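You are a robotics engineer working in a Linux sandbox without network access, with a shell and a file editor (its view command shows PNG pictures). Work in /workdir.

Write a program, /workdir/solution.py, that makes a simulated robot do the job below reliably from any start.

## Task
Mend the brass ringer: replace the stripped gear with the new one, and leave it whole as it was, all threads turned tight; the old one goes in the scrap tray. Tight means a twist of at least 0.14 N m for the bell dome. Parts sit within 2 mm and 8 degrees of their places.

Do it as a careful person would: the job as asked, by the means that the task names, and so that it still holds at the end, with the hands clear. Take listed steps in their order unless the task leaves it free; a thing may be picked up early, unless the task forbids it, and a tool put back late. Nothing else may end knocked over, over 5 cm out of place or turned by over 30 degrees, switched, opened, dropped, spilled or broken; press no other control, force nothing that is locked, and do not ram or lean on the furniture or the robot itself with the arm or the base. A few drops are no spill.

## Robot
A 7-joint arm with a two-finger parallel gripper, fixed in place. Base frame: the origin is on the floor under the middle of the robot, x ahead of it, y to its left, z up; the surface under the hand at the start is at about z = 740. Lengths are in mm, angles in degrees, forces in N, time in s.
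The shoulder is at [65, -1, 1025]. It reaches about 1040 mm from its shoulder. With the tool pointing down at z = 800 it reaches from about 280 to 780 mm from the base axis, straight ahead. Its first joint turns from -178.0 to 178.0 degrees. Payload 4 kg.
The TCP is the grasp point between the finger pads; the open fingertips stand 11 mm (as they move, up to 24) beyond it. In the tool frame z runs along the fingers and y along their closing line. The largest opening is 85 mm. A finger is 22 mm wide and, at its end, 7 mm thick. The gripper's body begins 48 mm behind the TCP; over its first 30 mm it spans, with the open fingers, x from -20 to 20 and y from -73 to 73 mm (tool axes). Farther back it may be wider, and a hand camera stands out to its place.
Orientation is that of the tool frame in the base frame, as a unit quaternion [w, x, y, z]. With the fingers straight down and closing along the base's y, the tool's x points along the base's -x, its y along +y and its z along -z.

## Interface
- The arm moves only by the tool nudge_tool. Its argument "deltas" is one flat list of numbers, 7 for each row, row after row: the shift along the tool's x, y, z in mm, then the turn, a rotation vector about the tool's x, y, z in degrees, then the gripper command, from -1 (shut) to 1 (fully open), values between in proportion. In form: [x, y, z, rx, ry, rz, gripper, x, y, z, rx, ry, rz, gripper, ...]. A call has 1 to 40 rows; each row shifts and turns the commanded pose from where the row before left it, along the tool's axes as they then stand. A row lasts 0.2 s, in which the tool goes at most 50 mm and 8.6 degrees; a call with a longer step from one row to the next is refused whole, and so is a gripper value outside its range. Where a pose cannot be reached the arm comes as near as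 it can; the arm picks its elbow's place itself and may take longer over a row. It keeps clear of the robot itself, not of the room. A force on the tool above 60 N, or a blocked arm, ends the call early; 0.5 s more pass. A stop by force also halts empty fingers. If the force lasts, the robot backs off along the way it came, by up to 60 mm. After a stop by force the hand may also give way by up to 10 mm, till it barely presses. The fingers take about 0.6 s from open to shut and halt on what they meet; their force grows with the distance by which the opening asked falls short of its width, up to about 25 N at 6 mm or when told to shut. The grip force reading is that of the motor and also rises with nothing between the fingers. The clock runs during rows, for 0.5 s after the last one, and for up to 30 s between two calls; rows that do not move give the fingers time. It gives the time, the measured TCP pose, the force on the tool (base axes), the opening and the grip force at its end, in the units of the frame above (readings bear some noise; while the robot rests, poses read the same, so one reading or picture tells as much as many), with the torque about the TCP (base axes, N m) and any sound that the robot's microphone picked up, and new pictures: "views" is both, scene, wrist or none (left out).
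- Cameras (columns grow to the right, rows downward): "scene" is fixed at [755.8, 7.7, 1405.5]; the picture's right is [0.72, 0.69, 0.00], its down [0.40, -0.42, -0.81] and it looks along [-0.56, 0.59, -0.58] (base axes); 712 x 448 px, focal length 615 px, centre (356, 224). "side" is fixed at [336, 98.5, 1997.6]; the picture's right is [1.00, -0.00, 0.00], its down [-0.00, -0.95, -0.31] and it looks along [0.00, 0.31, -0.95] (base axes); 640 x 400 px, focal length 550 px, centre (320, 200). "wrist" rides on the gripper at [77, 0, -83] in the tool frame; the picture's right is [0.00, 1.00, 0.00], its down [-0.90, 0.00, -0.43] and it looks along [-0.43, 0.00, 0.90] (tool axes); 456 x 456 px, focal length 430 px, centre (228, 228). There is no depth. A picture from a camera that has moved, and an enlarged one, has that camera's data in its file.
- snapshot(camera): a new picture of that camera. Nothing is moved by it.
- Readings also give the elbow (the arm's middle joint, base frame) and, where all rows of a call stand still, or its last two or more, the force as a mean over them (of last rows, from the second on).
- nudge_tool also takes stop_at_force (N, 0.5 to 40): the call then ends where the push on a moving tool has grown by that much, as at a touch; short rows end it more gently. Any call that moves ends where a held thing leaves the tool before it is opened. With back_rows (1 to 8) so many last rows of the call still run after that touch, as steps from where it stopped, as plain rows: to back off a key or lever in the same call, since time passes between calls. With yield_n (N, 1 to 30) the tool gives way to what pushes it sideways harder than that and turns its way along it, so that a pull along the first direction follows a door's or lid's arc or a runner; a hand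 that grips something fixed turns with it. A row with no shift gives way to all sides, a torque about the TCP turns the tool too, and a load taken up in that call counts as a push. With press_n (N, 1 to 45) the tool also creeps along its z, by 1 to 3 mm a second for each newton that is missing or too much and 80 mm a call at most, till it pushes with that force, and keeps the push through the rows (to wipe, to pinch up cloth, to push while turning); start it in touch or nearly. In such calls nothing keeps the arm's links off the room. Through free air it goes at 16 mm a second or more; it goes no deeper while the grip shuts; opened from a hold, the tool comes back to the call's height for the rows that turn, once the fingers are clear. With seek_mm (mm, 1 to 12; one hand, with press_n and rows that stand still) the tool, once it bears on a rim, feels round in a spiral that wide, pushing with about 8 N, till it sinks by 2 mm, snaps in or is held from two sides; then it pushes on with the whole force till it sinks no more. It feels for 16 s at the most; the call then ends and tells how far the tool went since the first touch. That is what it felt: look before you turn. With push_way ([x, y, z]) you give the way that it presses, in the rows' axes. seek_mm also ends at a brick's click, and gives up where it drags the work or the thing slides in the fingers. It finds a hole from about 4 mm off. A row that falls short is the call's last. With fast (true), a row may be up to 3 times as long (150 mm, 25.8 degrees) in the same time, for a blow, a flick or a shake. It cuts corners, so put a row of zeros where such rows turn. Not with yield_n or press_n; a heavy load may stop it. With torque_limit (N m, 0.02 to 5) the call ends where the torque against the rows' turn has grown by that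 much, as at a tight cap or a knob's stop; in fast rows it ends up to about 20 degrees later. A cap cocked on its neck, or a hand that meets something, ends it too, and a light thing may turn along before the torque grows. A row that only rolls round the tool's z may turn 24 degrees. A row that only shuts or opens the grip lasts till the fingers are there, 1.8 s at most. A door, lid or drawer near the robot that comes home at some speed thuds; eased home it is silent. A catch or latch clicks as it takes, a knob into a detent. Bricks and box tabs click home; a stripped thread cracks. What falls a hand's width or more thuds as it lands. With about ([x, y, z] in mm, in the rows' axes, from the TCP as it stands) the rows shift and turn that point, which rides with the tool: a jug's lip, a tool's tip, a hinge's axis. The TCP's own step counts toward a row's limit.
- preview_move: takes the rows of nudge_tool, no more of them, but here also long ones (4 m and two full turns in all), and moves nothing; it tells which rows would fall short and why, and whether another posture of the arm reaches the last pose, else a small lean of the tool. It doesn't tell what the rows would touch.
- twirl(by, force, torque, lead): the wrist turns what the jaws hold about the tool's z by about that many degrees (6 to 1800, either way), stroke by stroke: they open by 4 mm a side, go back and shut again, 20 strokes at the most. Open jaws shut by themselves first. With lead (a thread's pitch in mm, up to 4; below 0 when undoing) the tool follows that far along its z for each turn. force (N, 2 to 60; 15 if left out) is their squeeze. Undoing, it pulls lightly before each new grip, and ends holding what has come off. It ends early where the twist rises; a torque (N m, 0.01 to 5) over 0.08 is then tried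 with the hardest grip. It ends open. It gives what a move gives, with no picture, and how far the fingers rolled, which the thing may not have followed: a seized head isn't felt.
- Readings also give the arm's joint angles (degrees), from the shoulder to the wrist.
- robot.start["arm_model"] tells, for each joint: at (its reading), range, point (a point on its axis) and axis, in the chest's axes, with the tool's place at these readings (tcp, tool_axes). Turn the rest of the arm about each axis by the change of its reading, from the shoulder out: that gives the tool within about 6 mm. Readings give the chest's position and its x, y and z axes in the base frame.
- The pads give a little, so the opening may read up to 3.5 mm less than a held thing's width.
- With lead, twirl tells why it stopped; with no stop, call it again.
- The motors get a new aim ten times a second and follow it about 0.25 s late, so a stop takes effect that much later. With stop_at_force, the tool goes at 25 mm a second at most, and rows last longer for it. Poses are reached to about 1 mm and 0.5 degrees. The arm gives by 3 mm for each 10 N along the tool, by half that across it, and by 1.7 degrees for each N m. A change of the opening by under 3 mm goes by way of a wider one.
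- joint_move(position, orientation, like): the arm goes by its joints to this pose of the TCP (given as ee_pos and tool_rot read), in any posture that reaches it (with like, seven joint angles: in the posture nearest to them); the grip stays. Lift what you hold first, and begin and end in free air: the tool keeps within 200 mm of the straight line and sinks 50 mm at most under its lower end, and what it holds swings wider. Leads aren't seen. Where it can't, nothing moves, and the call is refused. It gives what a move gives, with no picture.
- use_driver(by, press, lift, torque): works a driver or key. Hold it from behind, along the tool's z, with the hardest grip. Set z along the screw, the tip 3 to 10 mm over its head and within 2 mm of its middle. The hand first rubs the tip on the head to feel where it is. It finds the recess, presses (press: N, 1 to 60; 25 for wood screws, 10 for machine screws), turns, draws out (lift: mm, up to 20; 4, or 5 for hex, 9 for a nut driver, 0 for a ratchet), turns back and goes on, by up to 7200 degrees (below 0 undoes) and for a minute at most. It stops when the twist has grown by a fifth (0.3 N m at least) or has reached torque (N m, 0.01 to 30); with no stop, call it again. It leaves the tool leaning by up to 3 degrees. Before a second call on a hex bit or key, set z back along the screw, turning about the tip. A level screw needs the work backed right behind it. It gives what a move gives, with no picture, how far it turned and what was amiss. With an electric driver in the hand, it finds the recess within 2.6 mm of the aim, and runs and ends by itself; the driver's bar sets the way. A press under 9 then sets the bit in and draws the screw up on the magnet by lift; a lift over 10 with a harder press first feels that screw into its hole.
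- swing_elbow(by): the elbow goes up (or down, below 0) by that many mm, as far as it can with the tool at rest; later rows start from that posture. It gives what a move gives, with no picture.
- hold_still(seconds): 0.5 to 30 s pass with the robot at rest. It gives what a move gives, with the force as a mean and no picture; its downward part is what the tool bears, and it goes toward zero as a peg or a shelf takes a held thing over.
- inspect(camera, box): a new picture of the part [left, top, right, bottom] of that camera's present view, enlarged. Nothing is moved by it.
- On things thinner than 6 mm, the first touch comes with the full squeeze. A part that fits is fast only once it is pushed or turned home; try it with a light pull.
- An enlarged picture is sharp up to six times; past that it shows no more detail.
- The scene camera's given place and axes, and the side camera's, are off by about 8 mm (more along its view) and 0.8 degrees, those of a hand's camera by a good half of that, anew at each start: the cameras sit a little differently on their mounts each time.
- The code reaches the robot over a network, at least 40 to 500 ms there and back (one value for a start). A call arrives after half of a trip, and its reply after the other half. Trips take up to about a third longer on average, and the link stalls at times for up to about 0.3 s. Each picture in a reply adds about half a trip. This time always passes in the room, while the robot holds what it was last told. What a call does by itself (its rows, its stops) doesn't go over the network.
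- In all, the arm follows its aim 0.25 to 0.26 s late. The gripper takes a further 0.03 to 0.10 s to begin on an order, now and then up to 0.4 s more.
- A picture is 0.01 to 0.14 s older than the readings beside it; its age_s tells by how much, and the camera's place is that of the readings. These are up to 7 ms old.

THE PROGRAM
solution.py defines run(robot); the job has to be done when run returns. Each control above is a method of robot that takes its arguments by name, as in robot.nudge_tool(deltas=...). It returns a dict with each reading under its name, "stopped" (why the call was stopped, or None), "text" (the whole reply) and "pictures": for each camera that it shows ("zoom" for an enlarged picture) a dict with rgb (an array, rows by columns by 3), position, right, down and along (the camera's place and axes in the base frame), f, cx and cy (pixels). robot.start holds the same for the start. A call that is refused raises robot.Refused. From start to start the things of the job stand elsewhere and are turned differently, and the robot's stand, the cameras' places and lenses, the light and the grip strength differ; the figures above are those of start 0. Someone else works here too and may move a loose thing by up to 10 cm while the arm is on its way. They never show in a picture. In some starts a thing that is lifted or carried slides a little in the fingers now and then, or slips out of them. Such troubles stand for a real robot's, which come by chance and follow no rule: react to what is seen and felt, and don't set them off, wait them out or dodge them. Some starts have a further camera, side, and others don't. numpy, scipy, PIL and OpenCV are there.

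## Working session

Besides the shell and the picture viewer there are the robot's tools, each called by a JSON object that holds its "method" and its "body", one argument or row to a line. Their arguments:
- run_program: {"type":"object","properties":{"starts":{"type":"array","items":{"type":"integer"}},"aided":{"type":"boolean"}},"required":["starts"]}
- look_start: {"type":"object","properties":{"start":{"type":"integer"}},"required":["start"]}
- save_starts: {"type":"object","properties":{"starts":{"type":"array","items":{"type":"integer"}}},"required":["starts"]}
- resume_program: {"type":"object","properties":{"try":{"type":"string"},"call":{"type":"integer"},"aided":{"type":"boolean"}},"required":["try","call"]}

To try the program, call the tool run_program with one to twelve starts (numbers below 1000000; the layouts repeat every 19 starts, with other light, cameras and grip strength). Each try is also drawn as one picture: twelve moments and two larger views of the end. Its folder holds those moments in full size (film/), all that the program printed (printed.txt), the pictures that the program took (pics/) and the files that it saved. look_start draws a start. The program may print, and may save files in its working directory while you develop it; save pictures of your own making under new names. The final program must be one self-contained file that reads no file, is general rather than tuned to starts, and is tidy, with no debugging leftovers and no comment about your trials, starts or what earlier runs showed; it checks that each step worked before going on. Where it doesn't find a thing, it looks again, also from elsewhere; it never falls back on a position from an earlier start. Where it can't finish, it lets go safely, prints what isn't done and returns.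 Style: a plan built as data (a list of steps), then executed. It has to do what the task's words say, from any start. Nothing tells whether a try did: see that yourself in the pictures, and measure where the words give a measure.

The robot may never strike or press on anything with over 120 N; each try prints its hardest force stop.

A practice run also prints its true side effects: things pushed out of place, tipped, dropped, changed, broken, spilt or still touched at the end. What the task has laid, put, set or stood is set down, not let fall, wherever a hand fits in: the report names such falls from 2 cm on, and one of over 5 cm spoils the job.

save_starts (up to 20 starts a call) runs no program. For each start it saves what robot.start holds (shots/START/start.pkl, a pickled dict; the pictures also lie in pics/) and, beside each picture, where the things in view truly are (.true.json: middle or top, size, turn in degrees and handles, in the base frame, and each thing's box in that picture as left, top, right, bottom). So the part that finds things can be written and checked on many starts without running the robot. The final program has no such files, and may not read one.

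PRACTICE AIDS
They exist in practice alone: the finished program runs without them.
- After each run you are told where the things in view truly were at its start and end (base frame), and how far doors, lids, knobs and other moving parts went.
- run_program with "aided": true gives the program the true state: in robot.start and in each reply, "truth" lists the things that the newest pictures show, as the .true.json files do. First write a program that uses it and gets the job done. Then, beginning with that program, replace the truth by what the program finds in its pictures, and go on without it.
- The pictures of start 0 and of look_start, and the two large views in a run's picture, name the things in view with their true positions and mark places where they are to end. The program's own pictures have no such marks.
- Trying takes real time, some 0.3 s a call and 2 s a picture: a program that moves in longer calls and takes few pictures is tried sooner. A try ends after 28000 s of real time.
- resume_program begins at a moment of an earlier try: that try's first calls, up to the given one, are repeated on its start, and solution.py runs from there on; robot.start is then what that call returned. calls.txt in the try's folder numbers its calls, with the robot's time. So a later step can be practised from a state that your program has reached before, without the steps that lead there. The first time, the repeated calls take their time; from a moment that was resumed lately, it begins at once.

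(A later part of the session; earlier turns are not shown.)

```bash
cd /workdir && ls runs | tail -15 && cat runs/054_start3009/printed.txt | tail -20 && ls runs/054_start3009 runs/054_start3009/pics | head -120; wc sol.py
```

```text
052_start2006
053_start2006
053_start2008
054_start3000
054_start3001
054_start3002
054_start3003
054_start3004
054_start3005
054_start3006
054_start3007
054_start3008
054_start3009
054_start3010
054_start3011
put the stripped gear in the scrap tray: the stripped gear has left the fingers
put the stripped gear in the scrap tray: the stripped gear is nowhere to be seen
Not done: put the stripped gear in the scrap tray; inspect the bare pin; fit the new gear; fit the striker; put the dome on and screw it tight; take the hand away
runs/054_start3009:
calls.txt
film
film.png
log.txt
pics
printed.txt
solution.py
state.pkl

runs/054_start3009/pics:
000_scene.json
000_scene.png
000_side.json
000_side.png
000_wrist.json
000_wrist.png
001_scene.json
001_scene.png
002_side.json
002_side.png
005_zoom.json
005_zoom.png
007_zoom.json
007_zoom.png
010_wrist.json
010_wrist.png
012_wrist.json
012_wrist.png
015_wrist.json
015_wrist.png
017_wrist.json
017_wrist.png
020_wrist.json
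020_wrist.png
023_wrist.json
023_wrist.png
026_zoom.json
026_zoom.png
028_zoom.json
028_zoom.png
084_zoom.json
084_zoom.png
089_zoom.json
089_zoom.png
100_zoom.json
100_zoom.png
102_zoom.json
102_zoom.png
108_zoom.json
108_zoom.png
114_zoom.json
114_zoom.png
116_zoom.json
116_zoom.png
118_zoom.json
118_zoom.png
121_zoom.json
121_zoom.png
123_zoom.json
123_zoom.png
126_wrist.json
126_wrist.png
128_wrist.json
128_wrist.png
130_zoom.json
130_zoom.png
132_zoom.json
132_zoom.png
135_wrist.json
135_wrist.png
137_wrist.json
137_wrist.png
139_wrist.json
139_wrist.png
141_wrist.json
141_wrist.png
144_wrist.json
144_wrist.png
146_wrist.json
146_wrist.png
148_zoom.json
148_zoom.png
151_zoom.json
151_zoom.png
154_wrist.json
154_wrist.png
156_wrist.json
156_wrist.png
159_wrist.json
159_wrist.png
161_wrist.json
161_wrist.png
163_wrist.json
163_wrist.png
166_wrist.json
166_wrist.png
169_zoom.json
169_zoom.png
172_zoom.json
172_zoom.png
175_zoom.json
175_zoom.png
177_zoom.json
177_zoom.png
181_wrist.json
181_wrist.png
183_wrist.json
183_wrist.png
185_zoom.json
185_zoom.png
187_zoom.json
187_zoom.png
190_wrist.json
190_wrist.png
192_wrist.json
192_wrist.png
194_wrist.json
194_wrist.png
196_wrist.json
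 1513  9260 74273 sol.py
```

```bash
cd /workdir && sed -n 1,520p sol.py
```

```text
"""Mend the brass ringer: change its stripped gear and screw the dome tight again.

Things are found by colour and then measured by fitting their edges in pictures of the wrist camera.
Lengths are in mm, angles in degrees. PLAN, at the end, lists the steps of the job.
"""
import itertools
from dataclasses import dataclass
from functools import partial
from typing import Callable

import cv2
import numpy as np
from scipy.ndimage import maximum_filter1d, percentile_filter
from scipy.optimize import least_squares
from scipy.spatial.transform import Rotation

UP = np.array([0.0, 0.0, 1.0])
FLAT = np.array([1.0, 1.0, 0.0])
LEVEL = np.eye(3)

ROUGH_TABLE_Z = 740.0
TRAVEL = 145.0          # height of the TCP over the table that clears the ringer with a part in hand
LOOKOUT = 260.0         # height from which the table is searched
OVERVIEW = 320.0        # height that also clears the leaflet
LAST_LOOK = 28.0        # how far short of a grasp the hand stops to look once more
OPENING = 12.0          # by how much the fingers open beyond a part's width
ROLL_RANGE = 150.0      # how far the hand may point away from the arm's own direction
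MAST = 95.0             # azimuth beyond which the arm comes near the mast on its stand
DOME_TOP = 97.0         # over the table, when it is tight
THREAD_PITCH = 0.8
THREAD_DEPTH = 3.2
TIGHT = 0.2             # N m, with a margin over the 0.14 asked for
TRIES = 8
SEEN = 0.45             # the least match of a model with a picture that counts as seeing the thing


class Setback(Exception):
    """A step went wrong in a way that another try may mend."""


class Stuck(Exception):
    """The job cannot go on."""


# ---------------------------------------------------------------- geometry

def wrap(angle, period=360):
    return (angle + period / 2) % period - period / 2


def length(v):
    return np.linalg.norm(v, axis=-1)


def unit(v):
    return v / np.maximum(length(v), 1e-9)[..., None]


def heading_of(v):
    return float(np.degrees(np.arctan2(v[1], v[0])))


def toward(heading):
    angle = np.radians(heading)
    return np.stack([np.cos(angle), np.sin(angle), np.zeros_like(angle)], -1)


def turn(vector):
    """The rotation matrix for a rotation vector, or a stack of them."""
    return Rotation.from_rotvec(np.array(vector, float), degrees=True).as_matrix()


def turn_vector(matrix):
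    return Rotation.from_matrix(matrix).as_rotvec(degrees=True)


def swing(a, b):
    """The shortest rotation vector that takes direction a to direction b."""
    normal = np.cross(a, b)
    pivot = unit(normal) if length(normal) > 1e-6 else LEVEL[0]     # straight up to straight down goes about x
    return pivot * np.degrees(np.arctan2(length(normal), a @ b))


def hand_down(heading, pitch=0.0):
    """The tool pointing down, with its camera's side toward heading."""
    return turn(UP * heading) @ np.diag([1.0, -1.0, -1.0]) @ turn([0, pitch, 0])


def lattice(*axes):
    return np.stack(np.meshgrid(*axes), -1).reshape(-1, len(axes)).astype(float)


def level_grid(centre, half, step):
    x, y = np.meshgrid(*[np.arange(-half, half + step / 2, step)] * 2)
    return centre + np.dstack([x, y, 0 * x])


def around(points, centre, radius):
    """The points that lie within a radius of the plumb line through a centre."""
    return points[length((points - centre) * FLAT) < radius]


def cheapest(choices, further_cost):
    """Of (choice, cost) pairs, the choice that is cheapest with a further cost, which is never below zero."""
    best, least = None, np.inf
    for choice, cost in sorted(choices, key=lambda pair: pair[1]):
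        if cost < least:
            best, least = min((best, least), (choice, cost + further_cost(choice)), key=lambda pair: pair[1])
    if best is None:
        raise Setback("there is no way for the hand to get there")
    return best


@dataclass
class Pose:
    pos: np.ndarray
    rot: np.ndarray
    match: float = 0.0      # for a measured pose: how well the pictures bear it out, 0 to 1

    def place(self, points):
        return self.pos + points @ self.rot.T

    def local(self, points):
        return (points - self.pos) @ self.rot

    def __mul__(self, other):
        return Pose(self.place(other.pos), self.rot @ other.rot)

    def back(self, distance):
        """The same pose, drawn back along its own z."""
        return Pose(self.pos - distance * self.axis, self.rot)

    def raised(self, distance):
        return Pose(self.pos + distance * UP, self.rot)

    def inverse(self):
        return Pose(-self.pos @ self.rot, self.rot.T)

    @property
    def axis(self):
        return self.rot[:, 2]

    @property
    def tilt(self):
        return float(length(swing(UP, self.axis)))

    @property
    def yaw(self):
        return heading_of(turn(swing(self.axis, UP)) @ self.rot[:, 0])


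CAMERA = Pose(np.array([77.0, 0.0, -83.4]), turn([0, -25.5, 0]) @ turn(90 * UP))      # in the tool's frame


# ---------------------------------------------------------------- shapes
# An edge model is an array of (point, tangent) pairs. It is made for an eye in the thing's own
# frame, either fine or without the details that would mislead a rough fit.

def circle(radius, z, count, x=0.0, y=0.0):
    angles = (np.arange(count) + 0.5) * 360 / count
    return np.stack([radius * toward(angles) + [x, y, z], toward(angles + 90)], 1)


def polygon(corners, per_side):
    sides = np.roll(corners, -1, 0) - corners
    return np.concatenate([np.stack([corners + (k + 0.5) / per_side * sides, unit(sides)], 1)
                           for k in range(per_side)])


def rectangle(x0, x1, y0, y1, z, per_side):
    return polygon(np.array([[x0, y0, z], [x1, y0, z], [x1, y1, z], [x0, y1, z]], float), per_side)


def cog(count, root, tip, root_angle, tip_angle):
    tooth = (root, -root_angle), (tip, -tip_angle), (tip, tip_angle), (root, root_angle)
    return polygon(np.array([radius * toward(360 / count * k + a) for k in range(count) for radius, a in tooth]), 1)


def flanks(radius, heights, eye, x=0.0):
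    """The two outlines of an upright rod."""
    side = radius * toward(heading_of(eye - [x, 0, 0]) + 90)
    return np.array([[sign * side + [x, 0, z], UP] for sign in (1, -1) for z in heights])


def stack_edges(eye, tiers, outlines, top_marks, bottom_marks, ridges=()):
    """What shows of discs (radius, top, bottom) on one axis: their outlines, and marks on their ends and sides."""
    slant = unit(eye)[2]
    edges = top_marks if slant > 0.2 else bottom_marks if slant < -0.2 else []
    for (radius, top, bottom), outline in zip(tiers, outlines):
        edges = edges + [outline + [z * UP, 0 * UP] for z, facing in ((top, slant), (bottom, -slant)) if facing > -0.7]
    if abs(slant) < 0.7:
        edges += [flanks(radius, np.linspace(bottom + 0.5, top - 0.5, 8), eye) for radius, top, bottom in tiers]
        edges += ridges
    edges = np.concatenate(edges)
    edges = edges[abs(edges[:, 1] @ unit(eye)) < 0.75]
    rays = edges[:, None, 0] + np.arange(0.5, 40)[:, None] * unit(eye - edges[:, None, 0])
    inside = [(length(rays * FLAT) < radius - 1) & (rays[..., 2] < top) & (rays[..., 2] > bottom)
              for radius, top, bottom in tiers]
    return edges[~np.any(inside, (0, 2))]


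DOME_SKIN = np.concatenate([circle(28, -23, 180)[:, 0]] + [
    circle(28 * np.cos(a), 13.5 * (np.sin(a) - 1), 180)[:, 0] for a in np.linspace(0, 1.5, 16)])
DOME_TIERS = (12, 0, -4), (20, -4, -10), (28, -10, -23)
STRIKER_TIERS = (18.8, -1, -6.9), (7, -6.9, -14.2)
GEAR_TIERS = (9, 0, -7), (5.2, -7, -12)
COGS = cog(24, 8.15, 9.47, 4.6, 1.55), cog(12, 4.35, 5.9, 10, 3) @ turn(7.5 * UP)
RIDGES = [np.array([[corner + z * UP, UP] for corner in tips for z in heights])
          for tips, heights in ((COGS[0][1::4, 0], (-1, -2.7, -4.3, -6)), (COGS[1][1::4, 0], (-8, -9.5, -11)))]
BOLTS = [(x, y) for x in (-36, 36) for y in (-29, 29)]
KNOB = (19.4, -41.8)
PIN_X = 15.5


def dome_edges(eye, fine):
    sight = unit(DOME_SKIN.mean(0) - eye)
    across = unit(np.cross(sight, [0.3, 0.9, 0.1]))
    outward = toward(np.arange(0.0, 360, 4)) @ np.array([across, np.cross(sight, across), sight])
    rays = (DOME_SKIN - eye) / ((DOME_SKIN - eye) @ sight)[:, None]
    outline = np.stack([DOME_SKIN[np.argmax(outward @ rays.T, 1)], np.cross(sight, outward)], 1)
    rim = [circle(25.7, -23, 48)] if sight[2] > 0.2 else []
    boss = [circle(5.7, -10, 24), circle(3.1, -10, 16)] if sight[2] > 0.55 else []
    return np.concatenate([outline] + rim + boss)


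def striker_edges(eye, fine):
    washers = [circle(radius, 0, count, x) for x in (-11.5, 11.5) for radius, count in ((6.95, 36), (2.45, 16))]
    return stack_edges(eye, STRIKER_TIERS, [circle(18.8, 0, 48), circle(6.9, 0, 24)], washers, [circle(3, -14, 16)])


def gear_edges(eye, fine):
    outlines = COGS if fine else (circle(8.9, 0, 40), circle(5.1, 0, 24))
    return stack_edges(eye, GEAR_TIERS, outlines, [circle(2.15, 0, 24)], [circle(2.15, -12, 24)], RIDGES)


def tray_edges(eye, fine):
    rim = rectangle(-49.6, 49.6, -39.3, 39.3, 0, 24)
    return rim[length(rim[:, 0]) < 58]


def stand_edges(eye, fine):
    """The ringer below its cup. Its origin is on the table under the post, and x points to the gear's pin."""
    bolts = [circle(4.3, 10.9, 10, *bolt) for bolt in BOLTS]
    return np.concatenate(bolts + [rectangle(-45, 45, -37.7, 37.7, 4, 24), rectangle(-40, -26, -13, 13, 56.5, 5),
                                   circle(8, 68.6, 36, *KNOB)])


def cup_edges(eye, fine):
    """The ringer's empty cup with its post and pin, from a point of the post level with the rim."""
    return np.concatenate([circle(26.8, 0, 60), circle(25.05, 0, 60), circle(4.4, 0, 24), circle(1.5, 21.85, 12),
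                           circle(0.97, 6.9, 12, PIN_X), flanks(1.7, np.linspace(-3, 5, 10), eye, PIN_X)])


def block(x0, x1, y0, y1, z0, z1):
    """Points that fill a box."""
    return lattice(*(np.linspace(a, b, int((b - a) / 4) + 2) for a, b in ((x0, x1), (y0, y1), (z0, z1))))


def drum(radius, z0, z1, x=0.0, y=0.0):
    """Points that fill an upright cylinder."""
    return np.concatenate([circle(r, z, int(2 * r) + 1, x, y)[:, 0] for r in np.arange(radius, 0, -5.0)
                           for z in np.linspace(z0, z1, int((z1 - z0) / 6) + 2)])


CUP_Z = 70.8
CUP_FLOOR = 66.0
RINGER_SOLID = np.concatenate(
    [block(-45, 45, -38, 38, 6, 6), block(-42, -26, -13, 13, 6, 57), block(-26, 46, -11, 11, 34, 56),
     drum(27, 58, CUP_FLOOR), circle(26.5, CUP_Z, 48)[:, 0], drum(2.5, CUP_FLOOR, 93),
     drum(1.7, CUP_FLOOR, 78, PIN_X), drum(8, 65, 69, *KNOB), drum(4, 66, 69, *np.multiply(KNOB, 0.7))]
    + [drum(4.6, 8, 11, *bolt) for bolt in BOLTS])


@dataclass(frozen=True, eq=False)
class Thing:
    """A loose thing. Its origin is the middle of its top."""
    name: str
    edges: Callable
    solid: np.ndarray   # points that fill it
    radius: float
    height: float
    round: bool         # whether it looks about the same however it is turned about its axis
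    cue: tuple          # weights of log red, green and blue in which it stands out
    tint: tuple         # range of its redness over blueness, against the table's
    width: float = 0.0  # between the pads
    squeeze: float = 0.0    # by how much less the fingers are told to open
    waist: float = 0.0  # depth under the top at which the pads bear
    bite: float = 0.0   # depth under the top to which the fingertips go
    seat: tuple = ()    # where its origin is when it has been put on the ringer
    lift: float = 0.0   # how far over its seat it comes free of the pin or post
    tipping: float = 0.0    # the tilt beyond which it falls on its back when it is let go

    @property
    def grain(self):
        """The size of the details that a rough fit goes by."""
        return max(0.6, self.radius / 30)

    def spins(self, pose, most, step):
        """The turns about its axis that a rough fit has to try."""
        return turn((np.zeros(1) if self.round else np.arange(-most, most + 1, step))[:, None] * pose.axis)

    def middle(self, pose):
        return pose.place(-self.height / 2 * UP)

    def lowest(self, pose):
        return pose.place(self.solid)[:, 2].min()

    def resting(self, rot, floor):
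        """Its pose when it lies turned like this with its middle over a point of the floor."""
        pose = Pose(np.zeros(3), rot)
        return Pose(floor - self.middle(pose) * FLAT - self.lowest(pose) * UP, rot)


def filled(tiers):
    return np.concatenate([drum(radius, bottom, top) for radius, top, bottom in tiers])


TRAY_FLOOR = 4.0
TRAY_SOLID = np.concatenate([rectangle(-x, x, -y, y, z, 20)[:, 0] for x, y in ((45.5, 35.5), (49.5, 39.5))
                             for z in (0, -8, -16, -24)])
DOME = Thing("dome", dome_edges, filled(DOME_TIERS), 28, 23, True, (0.3, 0.7, -1), (0.2, 3),
             55.5, 8, 17.5, 20.5, (0, 0, DOME_TOP + THREAD_DEPTH), 3, 68)
STRIKER = Thing("striker", striker_edges, filled(STRIKER_TIERS), 19, 14, False, (0, -1, 0), (-1, 0.1),
                38, 4, 4, 9.3, (0, 0, 85), 22, 86)
OLD_GEAR = Thing("stripped gear", gear_edges, filled(GEAR_TIERS), 9, 12, True, (0.8, 0.8, -1), (0.08, 3),
                 16.6, 3.4, 3.5, 5.6, (PIN_X, 0, 78), 12, 105)
NEW_GEAR = Thing("new gear", gear_edges, filled(GEAR_TIERS), 9, 12, True, (-1, 0, 1.6), (-1, 0.08),
                 16.6, 3.4, 3.5, 6.8, (PIN_X, 0, 78), 12, 105)
TRAY = Thing("scrap tray", tray_edges, TRAY_SOLID, 50, 28, False, (1, -1, 0), (0.1, 3))


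def fingertip(gap):
    """How far the fingertips stand beyond the TCP at an opening."""
    return np.sqrt(57.15 ** 2 - (gap / 2 - 5) ** 2) - 32.6


def pad_edges(eye, fine):
    """The inner edges of the fingertips, wide open."""
    return np.array([[[x, y, fingertip(85.2)], [1, 0, 0]] for y in (-42.15, 42.15) for x in np.linspace(-8, 8, 12)])


def hand_boxes(width):
    """The room that the hand needs to come in and close on a part, as boxes (x0, x1, y0, y1, front z)."""
    tip, half = fingertip(width), (width + OPENING) / 2
    fingers = [(-11, 11, *sorted((side * width / 2, side * (half + thick))), front)
               for side in (1, -1) for thick, front in ((7.5, tip), (17, tip - 6))]
    return np.array(fingers + [(-20, 20, -half - 32, half + 32, tip - 34), (-20, 20, -66, 66, -48),
                               (-44, 44, -44, 44, -72), (55, 100, -20, 20, -58), (-55, 100, -60, 60, -140),
                               (-90, 100, -90, 90, -230)])


def front_corners(boxes):
    return np.array([(x, y, box[4]) for box in boxes for x in box[:2] for y in box[2:4]])


def clearances(boxes, points):
    """The distance from each box to the nearest of the points, below zero for a point inside."""
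    x, y, z = points.T[:, None, :]
    x0, x1, y0, y1, front = boxes.T[:, :, None]
    outside = np.stack([np.maximum(x0 - x, x - x1), np.maximum(y0 - y, y - y1), z - front], -1)
    return (length(np.maximum(outside, 0)) + np.minimum(outside.max(-1), 0)).min(1, initial=99)


# ---------------------------------------------------------------- vision

FINE = 0.6      # a fit that looks no farther than this for edges uses the fine model
LOOSE = (5, 5, 5, 10, 10, 10)       # the spread of a fit that may go any way


def blur(image, sigma):
    return cv2.GaussianBlur(image, (0, 0), max(sigma, 0.6))


def read_pixels(image, pixels):
    return cv2.remap(image, pixels.astype(np.float32), None, cv2.INTER_LINEAR, borderMode=cv2.BORDER_REPLICATE)


class View:
    """A picture together with the place of its camera, corrected by how that sits on its mount."""

    def __init__(self, picture, mount=np.zeros(6)):
        self.tone = picture["rgb"].astype(np.float32) + 20
        self.size = np.array(self.tone.shape[1::-1])
        self.f = picture["f"]
        self.centre = np.array([picture["cx"], picture["cy"]]) - 0.5
        axes = np.column_stack([picture["right"], picture["down"], picture["along"]])
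        self.given = Pose(np.array(picture["position"], float), Rotation.from_matrix(axes).as_matrix())
        self.remount(mount)
        self.edge_fields = {}

    def remount(self, mount):
        self.eye = self.given * Pose(mount[:3], turn(mount[3:6]))

    def project(self, points):
        seen = self.eye.local(points)
        return self.centre + self.f * seen[..., :2] / np.maximum(seen[..., 2:], 1e-3)

    def on_level(self, pixels, z):
        flat = (pixels - self.centre) / self.f
        rays = np.concatenate([flat, np.ones_like(flat[..., :1])], -1) @ self.eye.rot.T
        return self.eye.pos + rays * (z - self.eye.pos[2]) / rays[..., 2:]

    def scale(self, point):
        """Pixels to a millimetre at a point."""
        return self.f / max(self.eye.local(point)[2], 1.0)

    def shows(self, points, margin=2):
        pixels = self.project(points)
        return np.all((pixels > margin) & (pixels < self.size - margin), -1)

    def colours(self, points):
        """Log red, green and blue at a grid of points."""
        return np.log(read_pixels(self.tone, self.project(points)))

    def edge_field(self, sigma):
        """At each pixel, the way that the blurred picture's edges run, as a vector of twice that angle."""
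        if sigma not in self.edge_fields:
            soft = np.log(blur(self.tone, sigma))
            gx, gy = (cv2.Sobel(soft, -1, *order, scale=sigma / 8) for order in ((1, 0), (0, 1)))
            xx, yy, xy = ((a * b).mean(-1) for a, b in ((gx, gx), (gy, gy), (gx, gy)))
            self.edge_fields[sigma] = np.dstack([xx - yy, 2 * xy]) / (xx + yy + 0.015 ** 2)[..., None]
        return self.edge_fields[sigma]


def edge_pixels(view, edges, pos, rot):
    """The pixels of a model's edges and their normals in the picture, for one pose or a stack of them."""
    points = pos[..., None, :] + edges[:, 0] @ np.swapaxes(rot, -1, -2)
    pixels = view.project(points)
    along = unit(view.project(points + 0.1 * edges[:, 1] @ np.swapaxes(rot, -1, -2)) - pixels)
    return pixels, along[..., ::-1] * [1, -1]


def edge_match(view, edges, pos, rot, grain):
    """For a stack of poses: how well the picture's edges run along the model's, from 0 (by chance) to 1."""
    ways, matches = view.edge_field(round(max(grain * view.scale(pos.mean(0)), 0.9), 1)), []
    for k in range(0, len(pos), 2000):
        pixels, normals = edge_pixels(view, edges, pos[k:k + 2000], rot[k:k + 2000])
        nx, ny = normals[..., 0], normals[..., 1]
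        due = np.stack([nx * nx - ny * ny, 2 * nx * ny], -1)
        due -= due.mean(1, keepdims=True)       # so that a band of straight lines matches nothing
        matches.append((read_pixels(ways, pixels) * due).sum((1, 2)) / np.square(due).sum((1, 2)))
    return np.concatenate(matches)


def nearest_edges(view, edges, pose, reach):
    """For each edge of a model: its normal, the clearest edge within reach along that, and its weight."""
    pixels, normals = edge_pixels(view, edges, pose.pos, pose.rot)
    span = max(reach * view.scale(pose.pos), 2.0)
    steps = np.linspace(-span, span, 25)
    soft = blur(view.tone, span / 6)
    line = pixels[:, None] + steps[:, None] * normals[:, None]
    outer, inner = (read_pixels(soft, line + side * max(span / 6, 0.8) * normals[:, None]) for side in (1, -1))
    change = length(outer - inner) / outer.mean((1, 2))[:, None]
    before, here, after = change[:, :-2], change[:, 1:-1], change[:, 2:]
    peaks = np.sqrt(here) * ((here >= before) & (here > after)) * np.exp(-(steps[1:-1] / span) ** 2)
    best = np.arange(len(pixels)), peaks.argmax(1)
    found = (peaks[best] > 0) & view.shows(pose.place(edges[:, 0]), span)
    between = found * (before - after)[best] / np.minimum(2 * (before - 2 * here + after)[best], -1e-6)
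    shift = steps[1:-1][best[1]] + between * (steps[1] - steps[0])
    return normals, pixels + shift[:, None] * normals, found * np.minimum(here[best] / 0.12, 1)


def refine(model, views, guess, spread, reaches, frame=LEVEL):
    """Pull a pose onto the edges in the views. spread tells how freely it may shift and turn along frame's axes."""
    def moved(change):
        return guess.pos + change[..., :3] @ frame.T, turn(change[..., 3:] @ frame.T) @ guess.rot

    change, stiffness = np.zeros(6), 1 / np.square(spread)
    for reach in reaches:
        pose, found = Pose(*moved(change)), []
        for view in views:
            edges = model(pose.local(view.eye.pos), reach <= FINE)
            normals, targets, weights = nearest_edges(view, edges, pose, reach)
            pixels, _ = edge_pixels(view, edges, *moved(change + 0.01 * np.eye(7, 6, -1)))
            misses = ((targets - pixels) * normals).sum(-1) / view.scale(pose.pos)
            found.append((100 * (misses[0] - misses[1:]).T, misses[0], weights))
        slope, miss, weight = map(np.concatenate, zip(*found))
        step = np.zeros(6)
        for _ in range(5):
            trust = weight / (1 + ((miss - slope @ step) / (0.3 * reach)) ** 2) ** 2 / reach ** 2
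            step = np.linalg.solve(slope.T * trust @ slope + np.diag(stiffness),
                                   slope.T @ (trust * miss) - stiffness * change)
        change = change + step
    pose = Pose(*moved(change))
    pose.match = min(edge_match(view, model(pose.local(view.eye.pos), True), pose.pos[None], pose.rot[None],
                                reaches[-1] / 2)[0] for view in views)
    return pose


def likeliest(model, views, guess, shifts, turns, grain, count=1):
    """Of the guess under all these shifts and turns, the few distinct poses that match the views best."""
    pairs = lattice(np.arange(len(shifts)), np.arange(len(turns))).astype(int)
    pos, rot = (guess.pos + shifts)[pairs[:, 0]], (turns @ guess.rot)[pairs[:, 1]]
    score = np.mean([edge_match(view, model(guess.local(view.eye.pos), grain < FINE / 2), pos, rot, grain)
                     for view in views], 0)
    poses = []
    for _ in range(count):
        best = score.argmax()
        poses.append(Pose(pos[best], rot[best], score[best]))
        score[(length(pos - pos[best]) < 3 * grain) & (length(rot - rot[best]).max(-1) < 0.3)] = -9
    return poses


def polish(thing, views, pose, spread, frame=LEVEL):
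    """Refine a rough pose, and find a gear's teeth on the way."""
    pose = refine(thing.edges, views, pose, spread, np.array([2.5, 1.6, 1.2]) * thing.grain, frame)
    if thing.edges is gear_edges:
        nudges = lattice([-0.4, 0, 0.4], [-0.4, 0, 0.4], [0]) @ pose.rot.T
        pose, = likeliest(thing.edges, views, pose, nudges, turn(np.arange(-15, 15, 1.5)[:, None] * pose.axis), 0.2)
    return refine(thing.edges, views, pose, spread, np.array([0.8, 0.7, 0.5, 0.4]) * thing.grain, frame)


def fit(thing, views, guess, within, spread, leans=np.zeros((1, 3)), spin=90, frame=LEVEL):
    """The pose of a thing near a guess. It is sought within these shifts, leans and spins along frame's axes."""
    steps = np.array([1.7, 1.7, 3.4]) * thing.grain
    shifts = lattice(*(step * np.arange(-(most // step), most // step + 1) for most, step in zip(within, steps)))
    turns = (turn(leans @ frame.T)[:, None] @ thing.spins(guess, spin, 6)).reshape(-1, 3, 3)
    rough = likeliest(thing.edges, views, guess, shifts @ frame.T, turns, thing.grain, 4)
    return max((polish(thing, views, pose, spread, frame) for pose in rough), key=lambda pose: pose.match)
```

```bash
cd /workdir && sed -n 520,1020p sol.py
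```

```text
def lying_fits(part, view, floor, within, tilt):
    """The likeliest few poses of a part that lies at about this tilt near a point of the floor."""
    def search(pose, half, turns, grain):
        shifts = level_grid(0 * UP, half, 1.7 * grain).reshape(-1, 3)
        return likeliest(part.edges, [view], pose, shifts, turns, grain)[0]

    def closer(pose, half):
        leans = turn(lattice([-5, 0, 5], [-5, 0, 5], [0]) @ pose.rot.T)
        turns = (leans[:, None] @ part.spins(pose, 7, 7)).reshape(-1, 3, 3)
        return polish(part, [view], search(pose, half, turns, grain / 2), LOOSE)

    if tilt % 180 == 0:
        return [fit(part, [view], part.resting(turn([tilt, 0, 0]), floor), (within, within, 0), LOOSE)]
    grain = 0.3 + part.radius / 25
    headings = np.linspace(0, 360, 2 + int(22 * np.sin(np.radians(tilt))), endpoint=False)
    poses = [part.resting(turn(tilt * toward(heading)), floor) for heading in headings]
    poses = [search(pose, within, part.spins(pose, 80, 20), grain) for pose in poses]
    poses = [closer(pose, 4.5) for pose in sorted(poses, key=lambda pose: -pose.match)[:3]]
    return poses + [closer(max(poses, key=lambda pose: pose.match), 1.5)]


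def fit_lying(part, views, guess, within, tilts):
    """The pose of a part that lies near a guess at about one of these tilts: found in one view, tried in all."""
    def ranked(poses, seen_in):
        def merit(pose):
            edge_count = sum(len(part.edges(pose.local(view.eye.pos), True)) for view in seen_in)
            return (pose.match - 0.15) * np.sqrt(edge_count)

        return sorted(poses, key=merit, reverse=True)

    floor, found = part.middle(guess) * FLAT + part.lowest(guess) * UP, []
    for view in views:
        poses = ranked([pose for tilt in tilts for pose in lying_fits(part, view, floor, within, tilt)], [view])
        if len(views) == 1:
            return poses[0]
        for pose in poses[:5]:
            depths = np.arange(-15, 15, 0.4)[:, None] * unit(pose.pos - view.eye.pos)
            found += [polish(part, views, rough, LOOSE)
                      for rough in likeliest(part.edges, views, pose, depths, LEVEL[None], 0.6 * part.grain, 2)]
    return ranked(found, views)[0]


def blobs(thing, views, centre, half):
    """Places on centre's level where a patch of the thing's size stands out in its colour, best first."""
    grid, scores = level_grid(centre, half, thing.radius / 8), []
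    for view in views:
        colours = view.colours(grid)
        cue = colours @ np.float32(thing.cue)
        inside, soft = blur(cue, 3.2), blur(cue, 1.5)
        outside = [np.roll(soft, np.round(13 * toward(h)[:2]).astype(int), (0, 1)) for h in np.arange(0.0, 360, 30)]
        score = (inside - np.sort(outside, 0)[-3]) * view.shows(grid)
        if thing is DOME:       # polished brass is shaded all over, and a printed dome is flat
            shading = cv2.morphologyEx(colours[..., 1], cv2.MORPH_GRADIENT, np.ones((3, 3)))
            score *= (inside > np.median(cue) + 0.2) * np.minimum(percentile_filter(shading, 20, 9) / 0.08, 1) ** 2
        scores.append(score)
    score = np.sort(scores, 0)[-2:].min(0)
    peaks = (score > 0.05) & (score == cv2.dilate(score, np.ones((15, 15))))
    return list(grid[peaks][np.argsort(-score[peaks])])


def redness(view, points):
    colours = view.colours(points[None])[0]
    return float(np.median(colours[:, 0] - colours[:, 2]))


def table_texture(view, grid):
    """The fine pattern that a view shows on a level grid, and where that is faint enough to be bare table."""
    shade = view.colours(grid).mean(-1)
    pattern = blur(shade, 1) - blur(shade, 3.5)
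    return pattern, view.shows(grid) & (abs(pattern) < 0.075)


def texture_matches(views, centre, reach):
    """For each two views, the pixels at which they show the same patches of the table."""
    step, half = 0.8, 16
    grid, slack = level_grid(centre, 190, step), int(reach / step) + 1
    patterns, plain = zip(*(table_texture(view, grid) for view in views))
    usable = [cv2.erode(mask.astype(np.uint8), np.ones((2 * half + 5,) * 2)) for mask in plain]
    places = range(half + slack, len(grid) - half - slack, 20)
    for i, j in itertools.combinations(range(len(views)), 2):
        pairs = []
        for row, col in itertools.product(places, places):
            if not (usable[i][row, col] and usable[j][row, col]):
                continue
            patch, field = (np.clip(patterns[k][row - r:row + r + 1, col - r:col + r + 1], -0.075, 0.075)
                            for k, r in ((i, half), (j, half + slack)))
            score = cv2.matchTemplate(field, patch, cv2.TM_CCOEFF_NORMED)
            _, best, _, (u, v) = cv2.minMaxLoc(score)
            if best > 0.55 and 0 < u < 2 * slack and 0 < v < 2 * slack:
                du, dv = ((a - c) / (2 * (a - 2 * b + c) - 1e-9)
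                          for a, b, c in (score[v, u - 1:u + 2], score[v - 1:v + 2, u]))
                pairs.append([grid[row, col], grid[row, col] + step * np.array([u - slack + du, v - slack + dv, 0])])
        if pairs:
            first, second = np.swapaxes(pairs, 0, 1)
            yield views[i], views[i].project(first), views[j], views[j].project(second)


def calibrate(views, centre):
    """How the wrist camera sits on its mount, and the table's height: what makes the views agree on the table."""
    def disagreement(guess):
        for view in views:
            view.remount(guess)
        z = centre[2] + guess[6]
        gaps = [(a.on_level(at_a, z) - b.on_level(at_b, z))[:, :2].ravel() for a, at_a, b, at_b in matches]
        return np.concatenate(gaps + [guess / [30, 30, 30, 5, 5, 5, 100]])

    guess = np.zeros(7)
    for reach, loss in ((28, "soft_l1"), (6, "cauchy"), (3, "cauchy")):
        matches = list(texture_matches(views, centre + UP * guess[6], reach))
        guess = least_squares(disagreement, guess, loss=loss, f_scale=0.3).x
        gaps = abs(disagreement(guess))
    if len(gaps) < 200 or np.median(gaps) > 0.5:
        raise Setback("the views do not agree on the table")
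    errors = []
    for view in views:      # the table tells the camera's depth on the hand only roughly, and the fingers tell it well
        tool = view.given * CAMERA.inverse()
        pads = refine(pad_edges, [view], tool, (0.01, 1, 5, 0.01, 0.01, 0.01), (2, 1.5, 1, 0.7, 0.6), tool.rot)
        errors.append(tool.local(pads.pos)[2])
    guess[:3] -= np.median(errors) * CAMERA.rot[2]
    for view in views:
        view.remount(guess)
    return guess[:6], centre[2] + guess[6] + np.median(errors)


def bare_table(views, grid):
    """Where on a grid at the table's level two views show the same faint pattern, so that nothing stands there."""
    layers = []
    for view in views:
        pattern, plain = table_texture(view, grid)
        layers.append((pattern, blur(pattern ** 2, 5) + 1e-9, cv2.erode(plain.astype(np.uint8), np.ones((9, 9))) > 0))
    bare = np.zeros(grid.shape[:2], bool)
    for (a, power_a, plain_a), (b, power_b, plain_b) in itertools.combinations(layers, 2):
        bare |= plain_a & plain_b & (blur(a * b, 5) > 0.6 * np.sqrt(power_a * power_b))
    kernel = np.ones((13, 13), np.uint8)
    return cv2.morphologyEx(cv2.morphologyEx(bare.astype(np.uint8), cv2.MORPH_OPEN, kernel), cv2.MORPH_CLOSE, kernel)


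# ---------------------------------------------------------------- the robot

class Arm:
    """Moves the tool to poses in the base frame, and takes pictures with its camera."""

    def __init__(self, robot):
        self.robot = robot
        self.opening = 85.0
        self.held = None
        self.lost = {}                  # where parts have left the fingers
        self.offset = np.zeros(3)       # from the tool's readings to the frame of the camera's
        self.note(robot.start)
        model = robot.start["arm_model"]
        base, shoulder, _, elbow, _, wrist, _ = np.add(robot.start["chest position"], model["point"])
        self.base = base * FLAT
        self.shoulder = self.base + UP * shoulder[2]
        self.upper_arm, self.forearm = length(elbow - shoulder), length(wrist - elbow)
        self.hand_length = length(np.subtract(model["tcp"], model["point"][5]))
        self.mount = np.zeros(6)
        self.lens = View(robot.start["pictures"]["wrist"])

    def note(self, reply):
        w, x, y, z = reply["tool_rot"]
        self.tool = Pose(self.offset + reply["ee_pos"], Rotation.from_quat([x, y, z, w]).as_matrix())
        self.aim = self.tool        # the commanded pose, as well as it is known
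        self.gap = reply["finger_gap"]
        self.wrist_roll = reply["joint angles"][6]
        self.reply = reply
        if self.held and self.gap < self.opening + 1.2:
            part, self.held = self.held, None
            self.lost[part] = self.tool.pos
            raise Setback(f"the {part.name} has left the fingers")
        return reply.get("stopped")

    def nudge(self, rows, **options):
        """Run rows of shifts and turns in the tool's axes. Returns why they stopped early, if they did."""
        for first in range(0, len(rows), 40):
            deltas = [float(value) for row in rows[first:first + 40] for value in (*row, self.opening / 42.5 - 1)]
            stopped = self.note(self.robot.nudge_tool(deltas=deltas, **options))
            if stopped and self.held:       # if the part is slipping out, the fingers need a moment to tell
                self.note(self.robot.hold_still(seconds=0.5))
            if stopped:
                return stopped
        return None

    def follow(self, poses, **options):
        """Move through poses, one to a row."""
        steps = [a.inverse() * b for a, b in zip([self.aim] + poses, poses)]
        stopped = self.nudge([[*step.pos, *turn_vector(step.rot)] for step in steps], **options)
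        if not stopped and "yield_n" not in options:
            error = poses[-1].inverse() * self.tool
            trust = 0.2 if length(error.pos) < 4 else 1.0
            self.aim = poses[-1] * Pose(trust * error.pos, turn(trust * turn_vector(error.rot)))
        return stopped

    def azimuth(self, point):
        return heading_of(point - self.base)

    def roll(self, point, heading):
        """About how far the last joint is turned when the hand has this heading at a point."""
        return wrap(heading - self.azimuth(point))

    def easy_heading(self, point, heading):
        """The heading nearest to this one that the wrist can take at a point."""
        return self.azimuth(point) + np.clip(self.roll(point, heading), -ROLL_RANGE, ROLL_RANGE)

    def posture(self, tool):
        """With the elbow up: how far the wrist is from the shoulder, how far it bends, and its last joint's turn."""
        line = tool.pos - self.hand_length * tool.axis - self.shoulder
        span = length(line)
        cosine = (self.forearm ** 2 + span ** 2 - self.upper_arm ** 2) / (2 * self.forearm * span)
        dip = np.arccos(np.clip(cosine, -1, 1))
        forearm = (np.cos(dip) * unit(line) + np.sin(dip) * unit(np.cross(np.cross(UP, line), line))) @ tool.rot
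        return span, length(swing(UP, forearm)), heading_of(forearm)

    def overreach(self, tool):
        """By how much a pose of the tool is too far off for the arm."""
        return max(self.posture(tool)[0] + 25 - self.upper_arm - self.forearm, 0)

    def strain(self, tool):
        """How near a pose of the tool takes the arm to its limits, the mast or a straight wrist. Zero if it is easy."""
        span, bend, roll = self.posture(tool)
        azimuth = self.azimuth(tool.back(self.hand_length).pos)
        excess = 280 - span, 15 - bend, bend - 108, abs(roll) - 158, azimuth - MAST
        return self.overreach(tool) + 2 * np.maximum(excess, 0).sum()

    def nearest(self, pos, rot):
        """The position nearest to this one, on its level, that the tool can take."""
        drawn_in = pos - np.arange(0, 400, 4)[:, None] * toward(self.azimuth(pos))
        return next((point for point in drawn_in if not self.overreach(Pose(point, rot))), pos)

    def leg(self, here, there, step):
        """Poses on an arc round the base, with the hand rolling the way round that its last joint allows."""
        def polar(pose, joint):
            lean = swing(-UP, pose.axis)
            roll = joint + wrap(self.roll(pose.pos, heading_of(turn(-lean) @ pose.rot[:, 0])) - joint)
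            return np.array([self.azimuth(pose.pos), length((pose.pos - self.base) * FLAT), pose.pos[2], roll, *lean])

        start = polar(here, self.wrist_roll if here is self.aim else self.posture(here)[2])
        change = polar(there, self.posture(there)[2]) - start
        if abs(wrap(change[3])) < 20:
            change[3] = wrap(change[3])
        distance = length([np.radians(change[0]) * (start[1] + max(change[1], 0)), *change[1:3]])
        count = int(np.ceil(max(distance / step, (abs(change[0] + change[3]) + length(change[4:])) / 8, 1)))
        return [Pose(self.base + radius * toward(azimuth) + UP * z, turn(lean) @ hand_down(azimuth + roll))
                for azimuth, radius, z, roll, *lean in np.linspace(start, start + change, count + 1)[1:]]

    def route(self, *stops):
        """The poses of a way through (pose, length of a row) pairs."""
        poses = [self.aim]
        for pose, step in stops:
            poses += self.leg(poses[-1], pose, step)
        return poses[1:]

    def go(self, pos, rot=None, step=40.0, **options):
        return self.follow(self.route((Pose(pos, self.aim.rot if rot is None else rot), step)), **options)

    def arrive(self, poses, **options):
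        """A move that has to get to its end."""
        stopped = self.follow(poses, **options)
        if stopped or length(poses[-1].pos - self.tool.pos) > 10:
            raise Setback(f"the hand did not get to {np.round(poses[-1].pos)} ({stopped or 'out of reach'})")

    def lift_elbow(self):
        """Bring the elbow back up if it has wandered off to a side."""
        if abs(np.cross(UP, toward(self.azimuth(self.tool.pos))) @ (self.reply["elbow"] - self.shoulder)) > 90:
            self.note(self.robot.swing_elbow(by=200))

    def leave_mast(self):
        """Shift the tool toward the front, without turning it, by the first way that the arm can go."""
        for sink, angle in itertools.product((0, 6), (105, 90, 120, 75, 135, 60, 150)):
            if self.azimuth(self.tool.pos) < MAST - 15:
                return
            shift = 30 * toward(self.azimuth(self.tool.pos) - angle) - sink * UP
            self.nudge([[*shift @ self.tool.rot, 0, 0, 0]] * 4)

    def untangle(self, height):
        """Go by the joints to an easy posture, with the tool drawn in and this high over the floor."""
        self.leave_mast()
        azimuth = self.azimuth(self.tool.pos)
        x, y, z, w = Rotation.from_matrix(hand_down(azimuth)).as_quat().tolist()
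        position = (self.base + 350 * toward(azimuth) + UP * height).tolist()
        joints = [azimuth, 15, 0, 85, 0, 80, 0]
        self.note(self.robot.joint_move(position=position, orientation=[w, x, y, z], like=joints))

    def settle(self, pos, tolerance):
        """Take out the small error that a move leaves."""
        for _ in range(4):
            error = pos - self.tool.pos
            if length(error) < tolerance:
                return
            self.go(self.aim.pos + 0.5 * error)

    def fingers(self, opening):
        aim, self.opening = self.aim, min(opening, 85)
        self.nudge([[0] * 6] * 2)
        self.aim = aim

    def look(self):
        return View(self.robot.snapshot(camera="wrist")["pictures"]["wrist"], self.mount)

    def zoom(self, point, radius):
        """An enlarged picture of the space round a point."""
        lens = self.lens
        lens.given = self.tool * CAMERA
        lens.remount(self.mount)
        size = int(np.clip(2 * radius * lens.scale(point), lens.size.min() / 6, lens.size.min()))
        left, top = (int(v) for v in np.clip(lens.project(point) - size / 2, 0, lens.size - size))
        reply = self.robot.inspect(camera="wrist", box=[left, top, left + size, top + size])
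        return View(reply["pictures"]["zoom"], self.mount)


# ---------------------------------------------------------------- the job

MAP_HALF = 480
SURVEY_POSES = [(roll, LOOKOUT, 0) for roll in (135, 45, -45, -135)] + [(-90, 170, 20), (90, 170, -20)]


class Job:
    """What is known of the bench, and the steps of the work."""

    def __init__(self, robot):
        self.robot = robot
        self.arm = Arm(robot)
        self.table = ROUGH_TABLE_Z
        self.ringer = None
        self.undone = 0.0       # how far the dome stands over its tight place on the thread
        self.places = {}        # where each loose thing was last seen or put
        self.dome_is_off = False
        self.grasp = None       # the held part's pose in the tool's frame
        self.failed_grasps = []
        self.survey_views = []
        self.map = None         # a grid of points on the table
        self.bare = None        # which of them are known to be clear
        self.table_redness = 0.0

    # ---- getting about

    def above(self, point, height):
        return point * FLAT + UP * (self.table + height)

    def doorstep(self, tool, height):
        """Where the hand begins or ends the straight way along its own axis to a pose, no higher than height."""
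        way = np.clip((self.table + height - tool.pos[2]) / max(-tool.axis[2], 0.1), 0, 70)
        return Pose(self.arm.nearest(tool.back(way).pos, tool.rot), tool.rot)

    def aloft(self, point, rot, height):
        return Pose(self.arm.nearest(self.above(point, height), rot), rot)

    def way_up(self, height):
        """Stops that draw the hand back along its own axis, slowly at first, and take it at least this high."""
        here = self.arm.aim
        if here.pos[2] > self.table + height - 5:
            return []
        door = self.doorstep(here, height)
        stops = [(door, 20), (self.aloft(door.pos, here.rot, height), 30)]
        if here.pos[2] < self.table + TRAVEL - 5:
            stops.insert(0, (self.doorstep(here, here.pos[2] - self.table + 20), 5))
        return stops

    def travel(self, point, rot, height=TRAVEL):
        arm, goal = self.arm, self.aloft(point, rot, height)
        stopped = arm.follow(arm.route(*self.way_up(height), (goal, 40)))
        if stopped or length(goal.pos - arm.tool.pos) > 10 or length(turn_vector(rot @ arm.tool.rot.T)) > 5:
            if not stopped and arm.tool.pos[2] > self.table + TRAVEL - 20:
                arm.untangle(self.table + OVERVIEW)
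            raise Setback(f"the hand did not get to {np.round(goal.pos)} ({stopped or 'out of reach'})")
        if goal.tilt > 179:
            arm.lift_elbow()

    def rise(self, height=TRAVEL):
        if self.way_up(height):
            self.arm.arrive(self.arm.route(*self.way_up(height)))

    def in_reach(self, points):
        x, y, _ = np.moveaxis(points - self.arm.base, -1, 0)
        return (abs(np.hypot(x, y) - 540) < 290) & (np.degrees(np.arctan2(y, x)) < MAST + 10)

    def work_heading(self):
        """The heading at which the fingers close across the line from post to pin."""
        yaw = self.ringer.yaw
        return yaw if abs(self.arm.roll(self.ringer.pos, yaw)) < ROLL_RANGE - 10 else yaw + 180

    def headings(self, point):
        """The headings that the hand can take at a point, the handiest first."""
        headings = self.work_heading() + np.array(sorted(range(-165, 181, 15), key=abs))
        return headings[abs(self.arm.roll(point, headings)) < ROLL_RANGE]

    def seat(self, part):
        return self.ringer * Pose(np.array(part.seat, float), LEVEL)

    # ---- the ringer and the table

    def domes_in(self, view):
        """Where a picture seems to show the dome on the ringer, likeliest first."""
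        spots = [spot for spot in blobs(DOME, [view], UP * (self.table + 88), 850) if self.in_reach(spot)][:5]
        poses = [fit(DOME, [view], Pose(spot + 9 * UP, LEVEL), (24, 24, 0), (9, 9, 9, 0.1, 0.1, 0.1)) for spot in spots]
        ranked = sorted(enumerate(poses), key=lambda entry: 0.08 * entry[0] - entry[1].match)
        return [pose for _, pose in ranked if pose.match > SEEN]

    def dome_sightings(self):
        """Guesses at the dome's place: from the fixed cameras, and then from all round the robot."""
        arm = self.arm
        cameras = [name for name in ("scene", "side") if name in self.robot.start["pictures"]]
        for azimuth in [None] + sorted(np.arange(-90.0, 91, 36), key=lambda a: abs(a - arm.azimuth(arm.tool.pos))):
            views = []
            if azimuth is not None:
                self.travel(arm.base + 460 * toward(azimuth), hand_down(azimuth + ROLL_RANGE), OVERVIEW)
                views.append(arm.look())
            views += [View(self.robot.snapshot(camera=name)["pictures"][name]) for name in cameras]
            for view in views:
                yield from self.domes_in(view)[:1]

    def find_dome(self):
        for guess in self.dome_sightings():
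            guess.pos = self.above(guess.pos, DOME_TOP)
            heading = self.arm.azimuth(guess.pos) + 135 * np.sign(self.arm.wrist_roll)
            views = self.two_views(guess.pos, heading, OVERVIEW, partial(self.arm.zoom, guess.pos, 80))
            dome = fit(DOME, views, guess, (36, 36, 14), (9, 9, 9, 0.1, 0.1, 0.1))
            if dome.match > 0.55 and abs(dome.pos[2] - guess.pos[2]) < 25:
                return dome
        raise Stuck("the ringer is nowhere to be seen")

    def survey(self):
        """Look at the ringer from all sides, for the camera's mount, the ringer's place and a map of the table."""
        arm = self.arm
        dome, sense = self.find_dome(), np.sign(arm.wrist_roll)
        views, offsets = [], []
        for roll, height, pitch in SURVEY_POSES:
            self.travel(dome.pos, hand_down(arm.azimuth(dome.pos) + sense * roll, pitch), height)
            views.append(arm.look())
            offsets.append(views[-1].given.pos - arm.tool.place(CAMERA.pos))
        arm.mount, self.table = calibrate(views, self.above(dome.pos, 0))
        arm.offset = arm.offset + np.mean(offsets, 0)
        arm.note(arm.reply)

        dome = fit(DOME, views, Pose(self.above(dome.pos, DOME_TOP), LEVEL), (16, 16, 0), (9, 9, 5, 0.1, 0.1, 0.1))
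        self.table = dome.pos[2] - DOME_TOP
        yaws = turn(np.arange(0.0, 360, 1.5)[:, None] * UP)
        stand, = likeliest(stand_edges, views, Pose(self.above(dome.pos, 0), LEVEL), np.zeros((1, 3)), yaws, 1.0)
        self.ringer = refine(stand_edges, views, stand, (0.02, 0.02, 0.02, 0.01, 0.01, 3), (2, 1.5, 1, 1))
        if dome.match < SEEN:
            raise Setback("the ringer does not look as it should")
        self.places = {DOME: dome, STRIKER: self.seat(STRIKER), OLD_GEAR: self.seat(OLD_GEAR)}

        self.survey_views = views
        self.map = level_grid(self.ringer.pos, MAP_HALF, 1.0)
        self.bare = bare_table(views, self.map)
        self.table_redness = redness(views[0], self.map[(self.bare > 0) & views[0].shows(self.map)][::20])

    def distance_to(self, mask):
        """For each point of the map, how far it is from the nearest one that is marked."""
        return cv2.distanceTransform((mask == 0).astype(np.uint8), cv2.DIST_L2, 5)

    def on_plate(self, points, margin=0):
        return np.all(abs(self.ringer.local(points))[..., :2] < np.add((45, 38), margin), -1)

    def hidden(self, point, tool):
        """Whether the ringer stands between a point and the camera when the tool is at this pose."""
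        sight, solid = unit(tool.place(CAMERA.pos) - point), self.ringer.place(RINGER_SOLID) - point
        return np.any((solid @ sight > 25) & (length(np.cross(solid, sight)) < 11))

    def known_ground(self):
        """The map's points that are bare table or lie under the ringer or a thing that has been seen."""
        known = (self.bare > 0) | self.on_plate(self.map, 16)
        for thing, pose in self.places.items():
            known |= length((self.map - pose.pos) * FLAT) < 1.3 * thing.radius + 10
        return known

    def inward(self):
        """For each point of the map, how much farther from the table's near edge it is than the ringer."""
        return self.ringer.local(self.map)[..., 1] * -np.sign(self.ringer.local(self.arm.base)[1])

    def free_spot(self, part, margin=32, reach=0):
        """A place on the bare table near the ringer, if possible with this margin all round and this far out."""
        room = np.minimum(self.distance_to(self.bare == 0), length(self.map - self.ringer.pos) - 65)
        for thing, pose in self.places.items():
            if thing is not part:
                room = np.minimum(room, length((self.map - pose.pos) * FLAT) - 1.3 * thing.radius)
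        out = length((self.map - self.arm.base) * FLAT)
        worth = np.minimum(room, part.radius + margin) - 0.06 * length(self.map - self.ringer.pos)
        worth -= 0.25 * abs(out - np.clip(out, reach, 580)) + 0.08 * np.maximum(-50 - self.inward(), 0)
        best = np.unravel_index(np.where(self.in_reach(self.map), worth, -99).argmax(), room.shape)
        if room[best] < part.radius + 8:
            raise Stuck(f"there is no room on the table for the {part.name}")
        return self.map[best]

    # ---- finding loose things

    def two_views(self, point, heading, height, take_picture):
        rot, views = hand_down(self.arm.easy_heading(point, heading)), []
        for side in (-40, 40):
            self.travel(point + side * rot[:, 1], rot, height)
            views.append(take_picture())
        return views

    def floor_under(self, point):
        """The point of the table, or of the ringer's cup, that lies under a point."""
        return self.above(point, CUP_FLOOR if length((point - self.ringer.pos) * FLAT) < 25 else 0)

    def spots(self, thing, views):
        """Where these views seem to show a thing, on the table or in the ringer's cup."""
```

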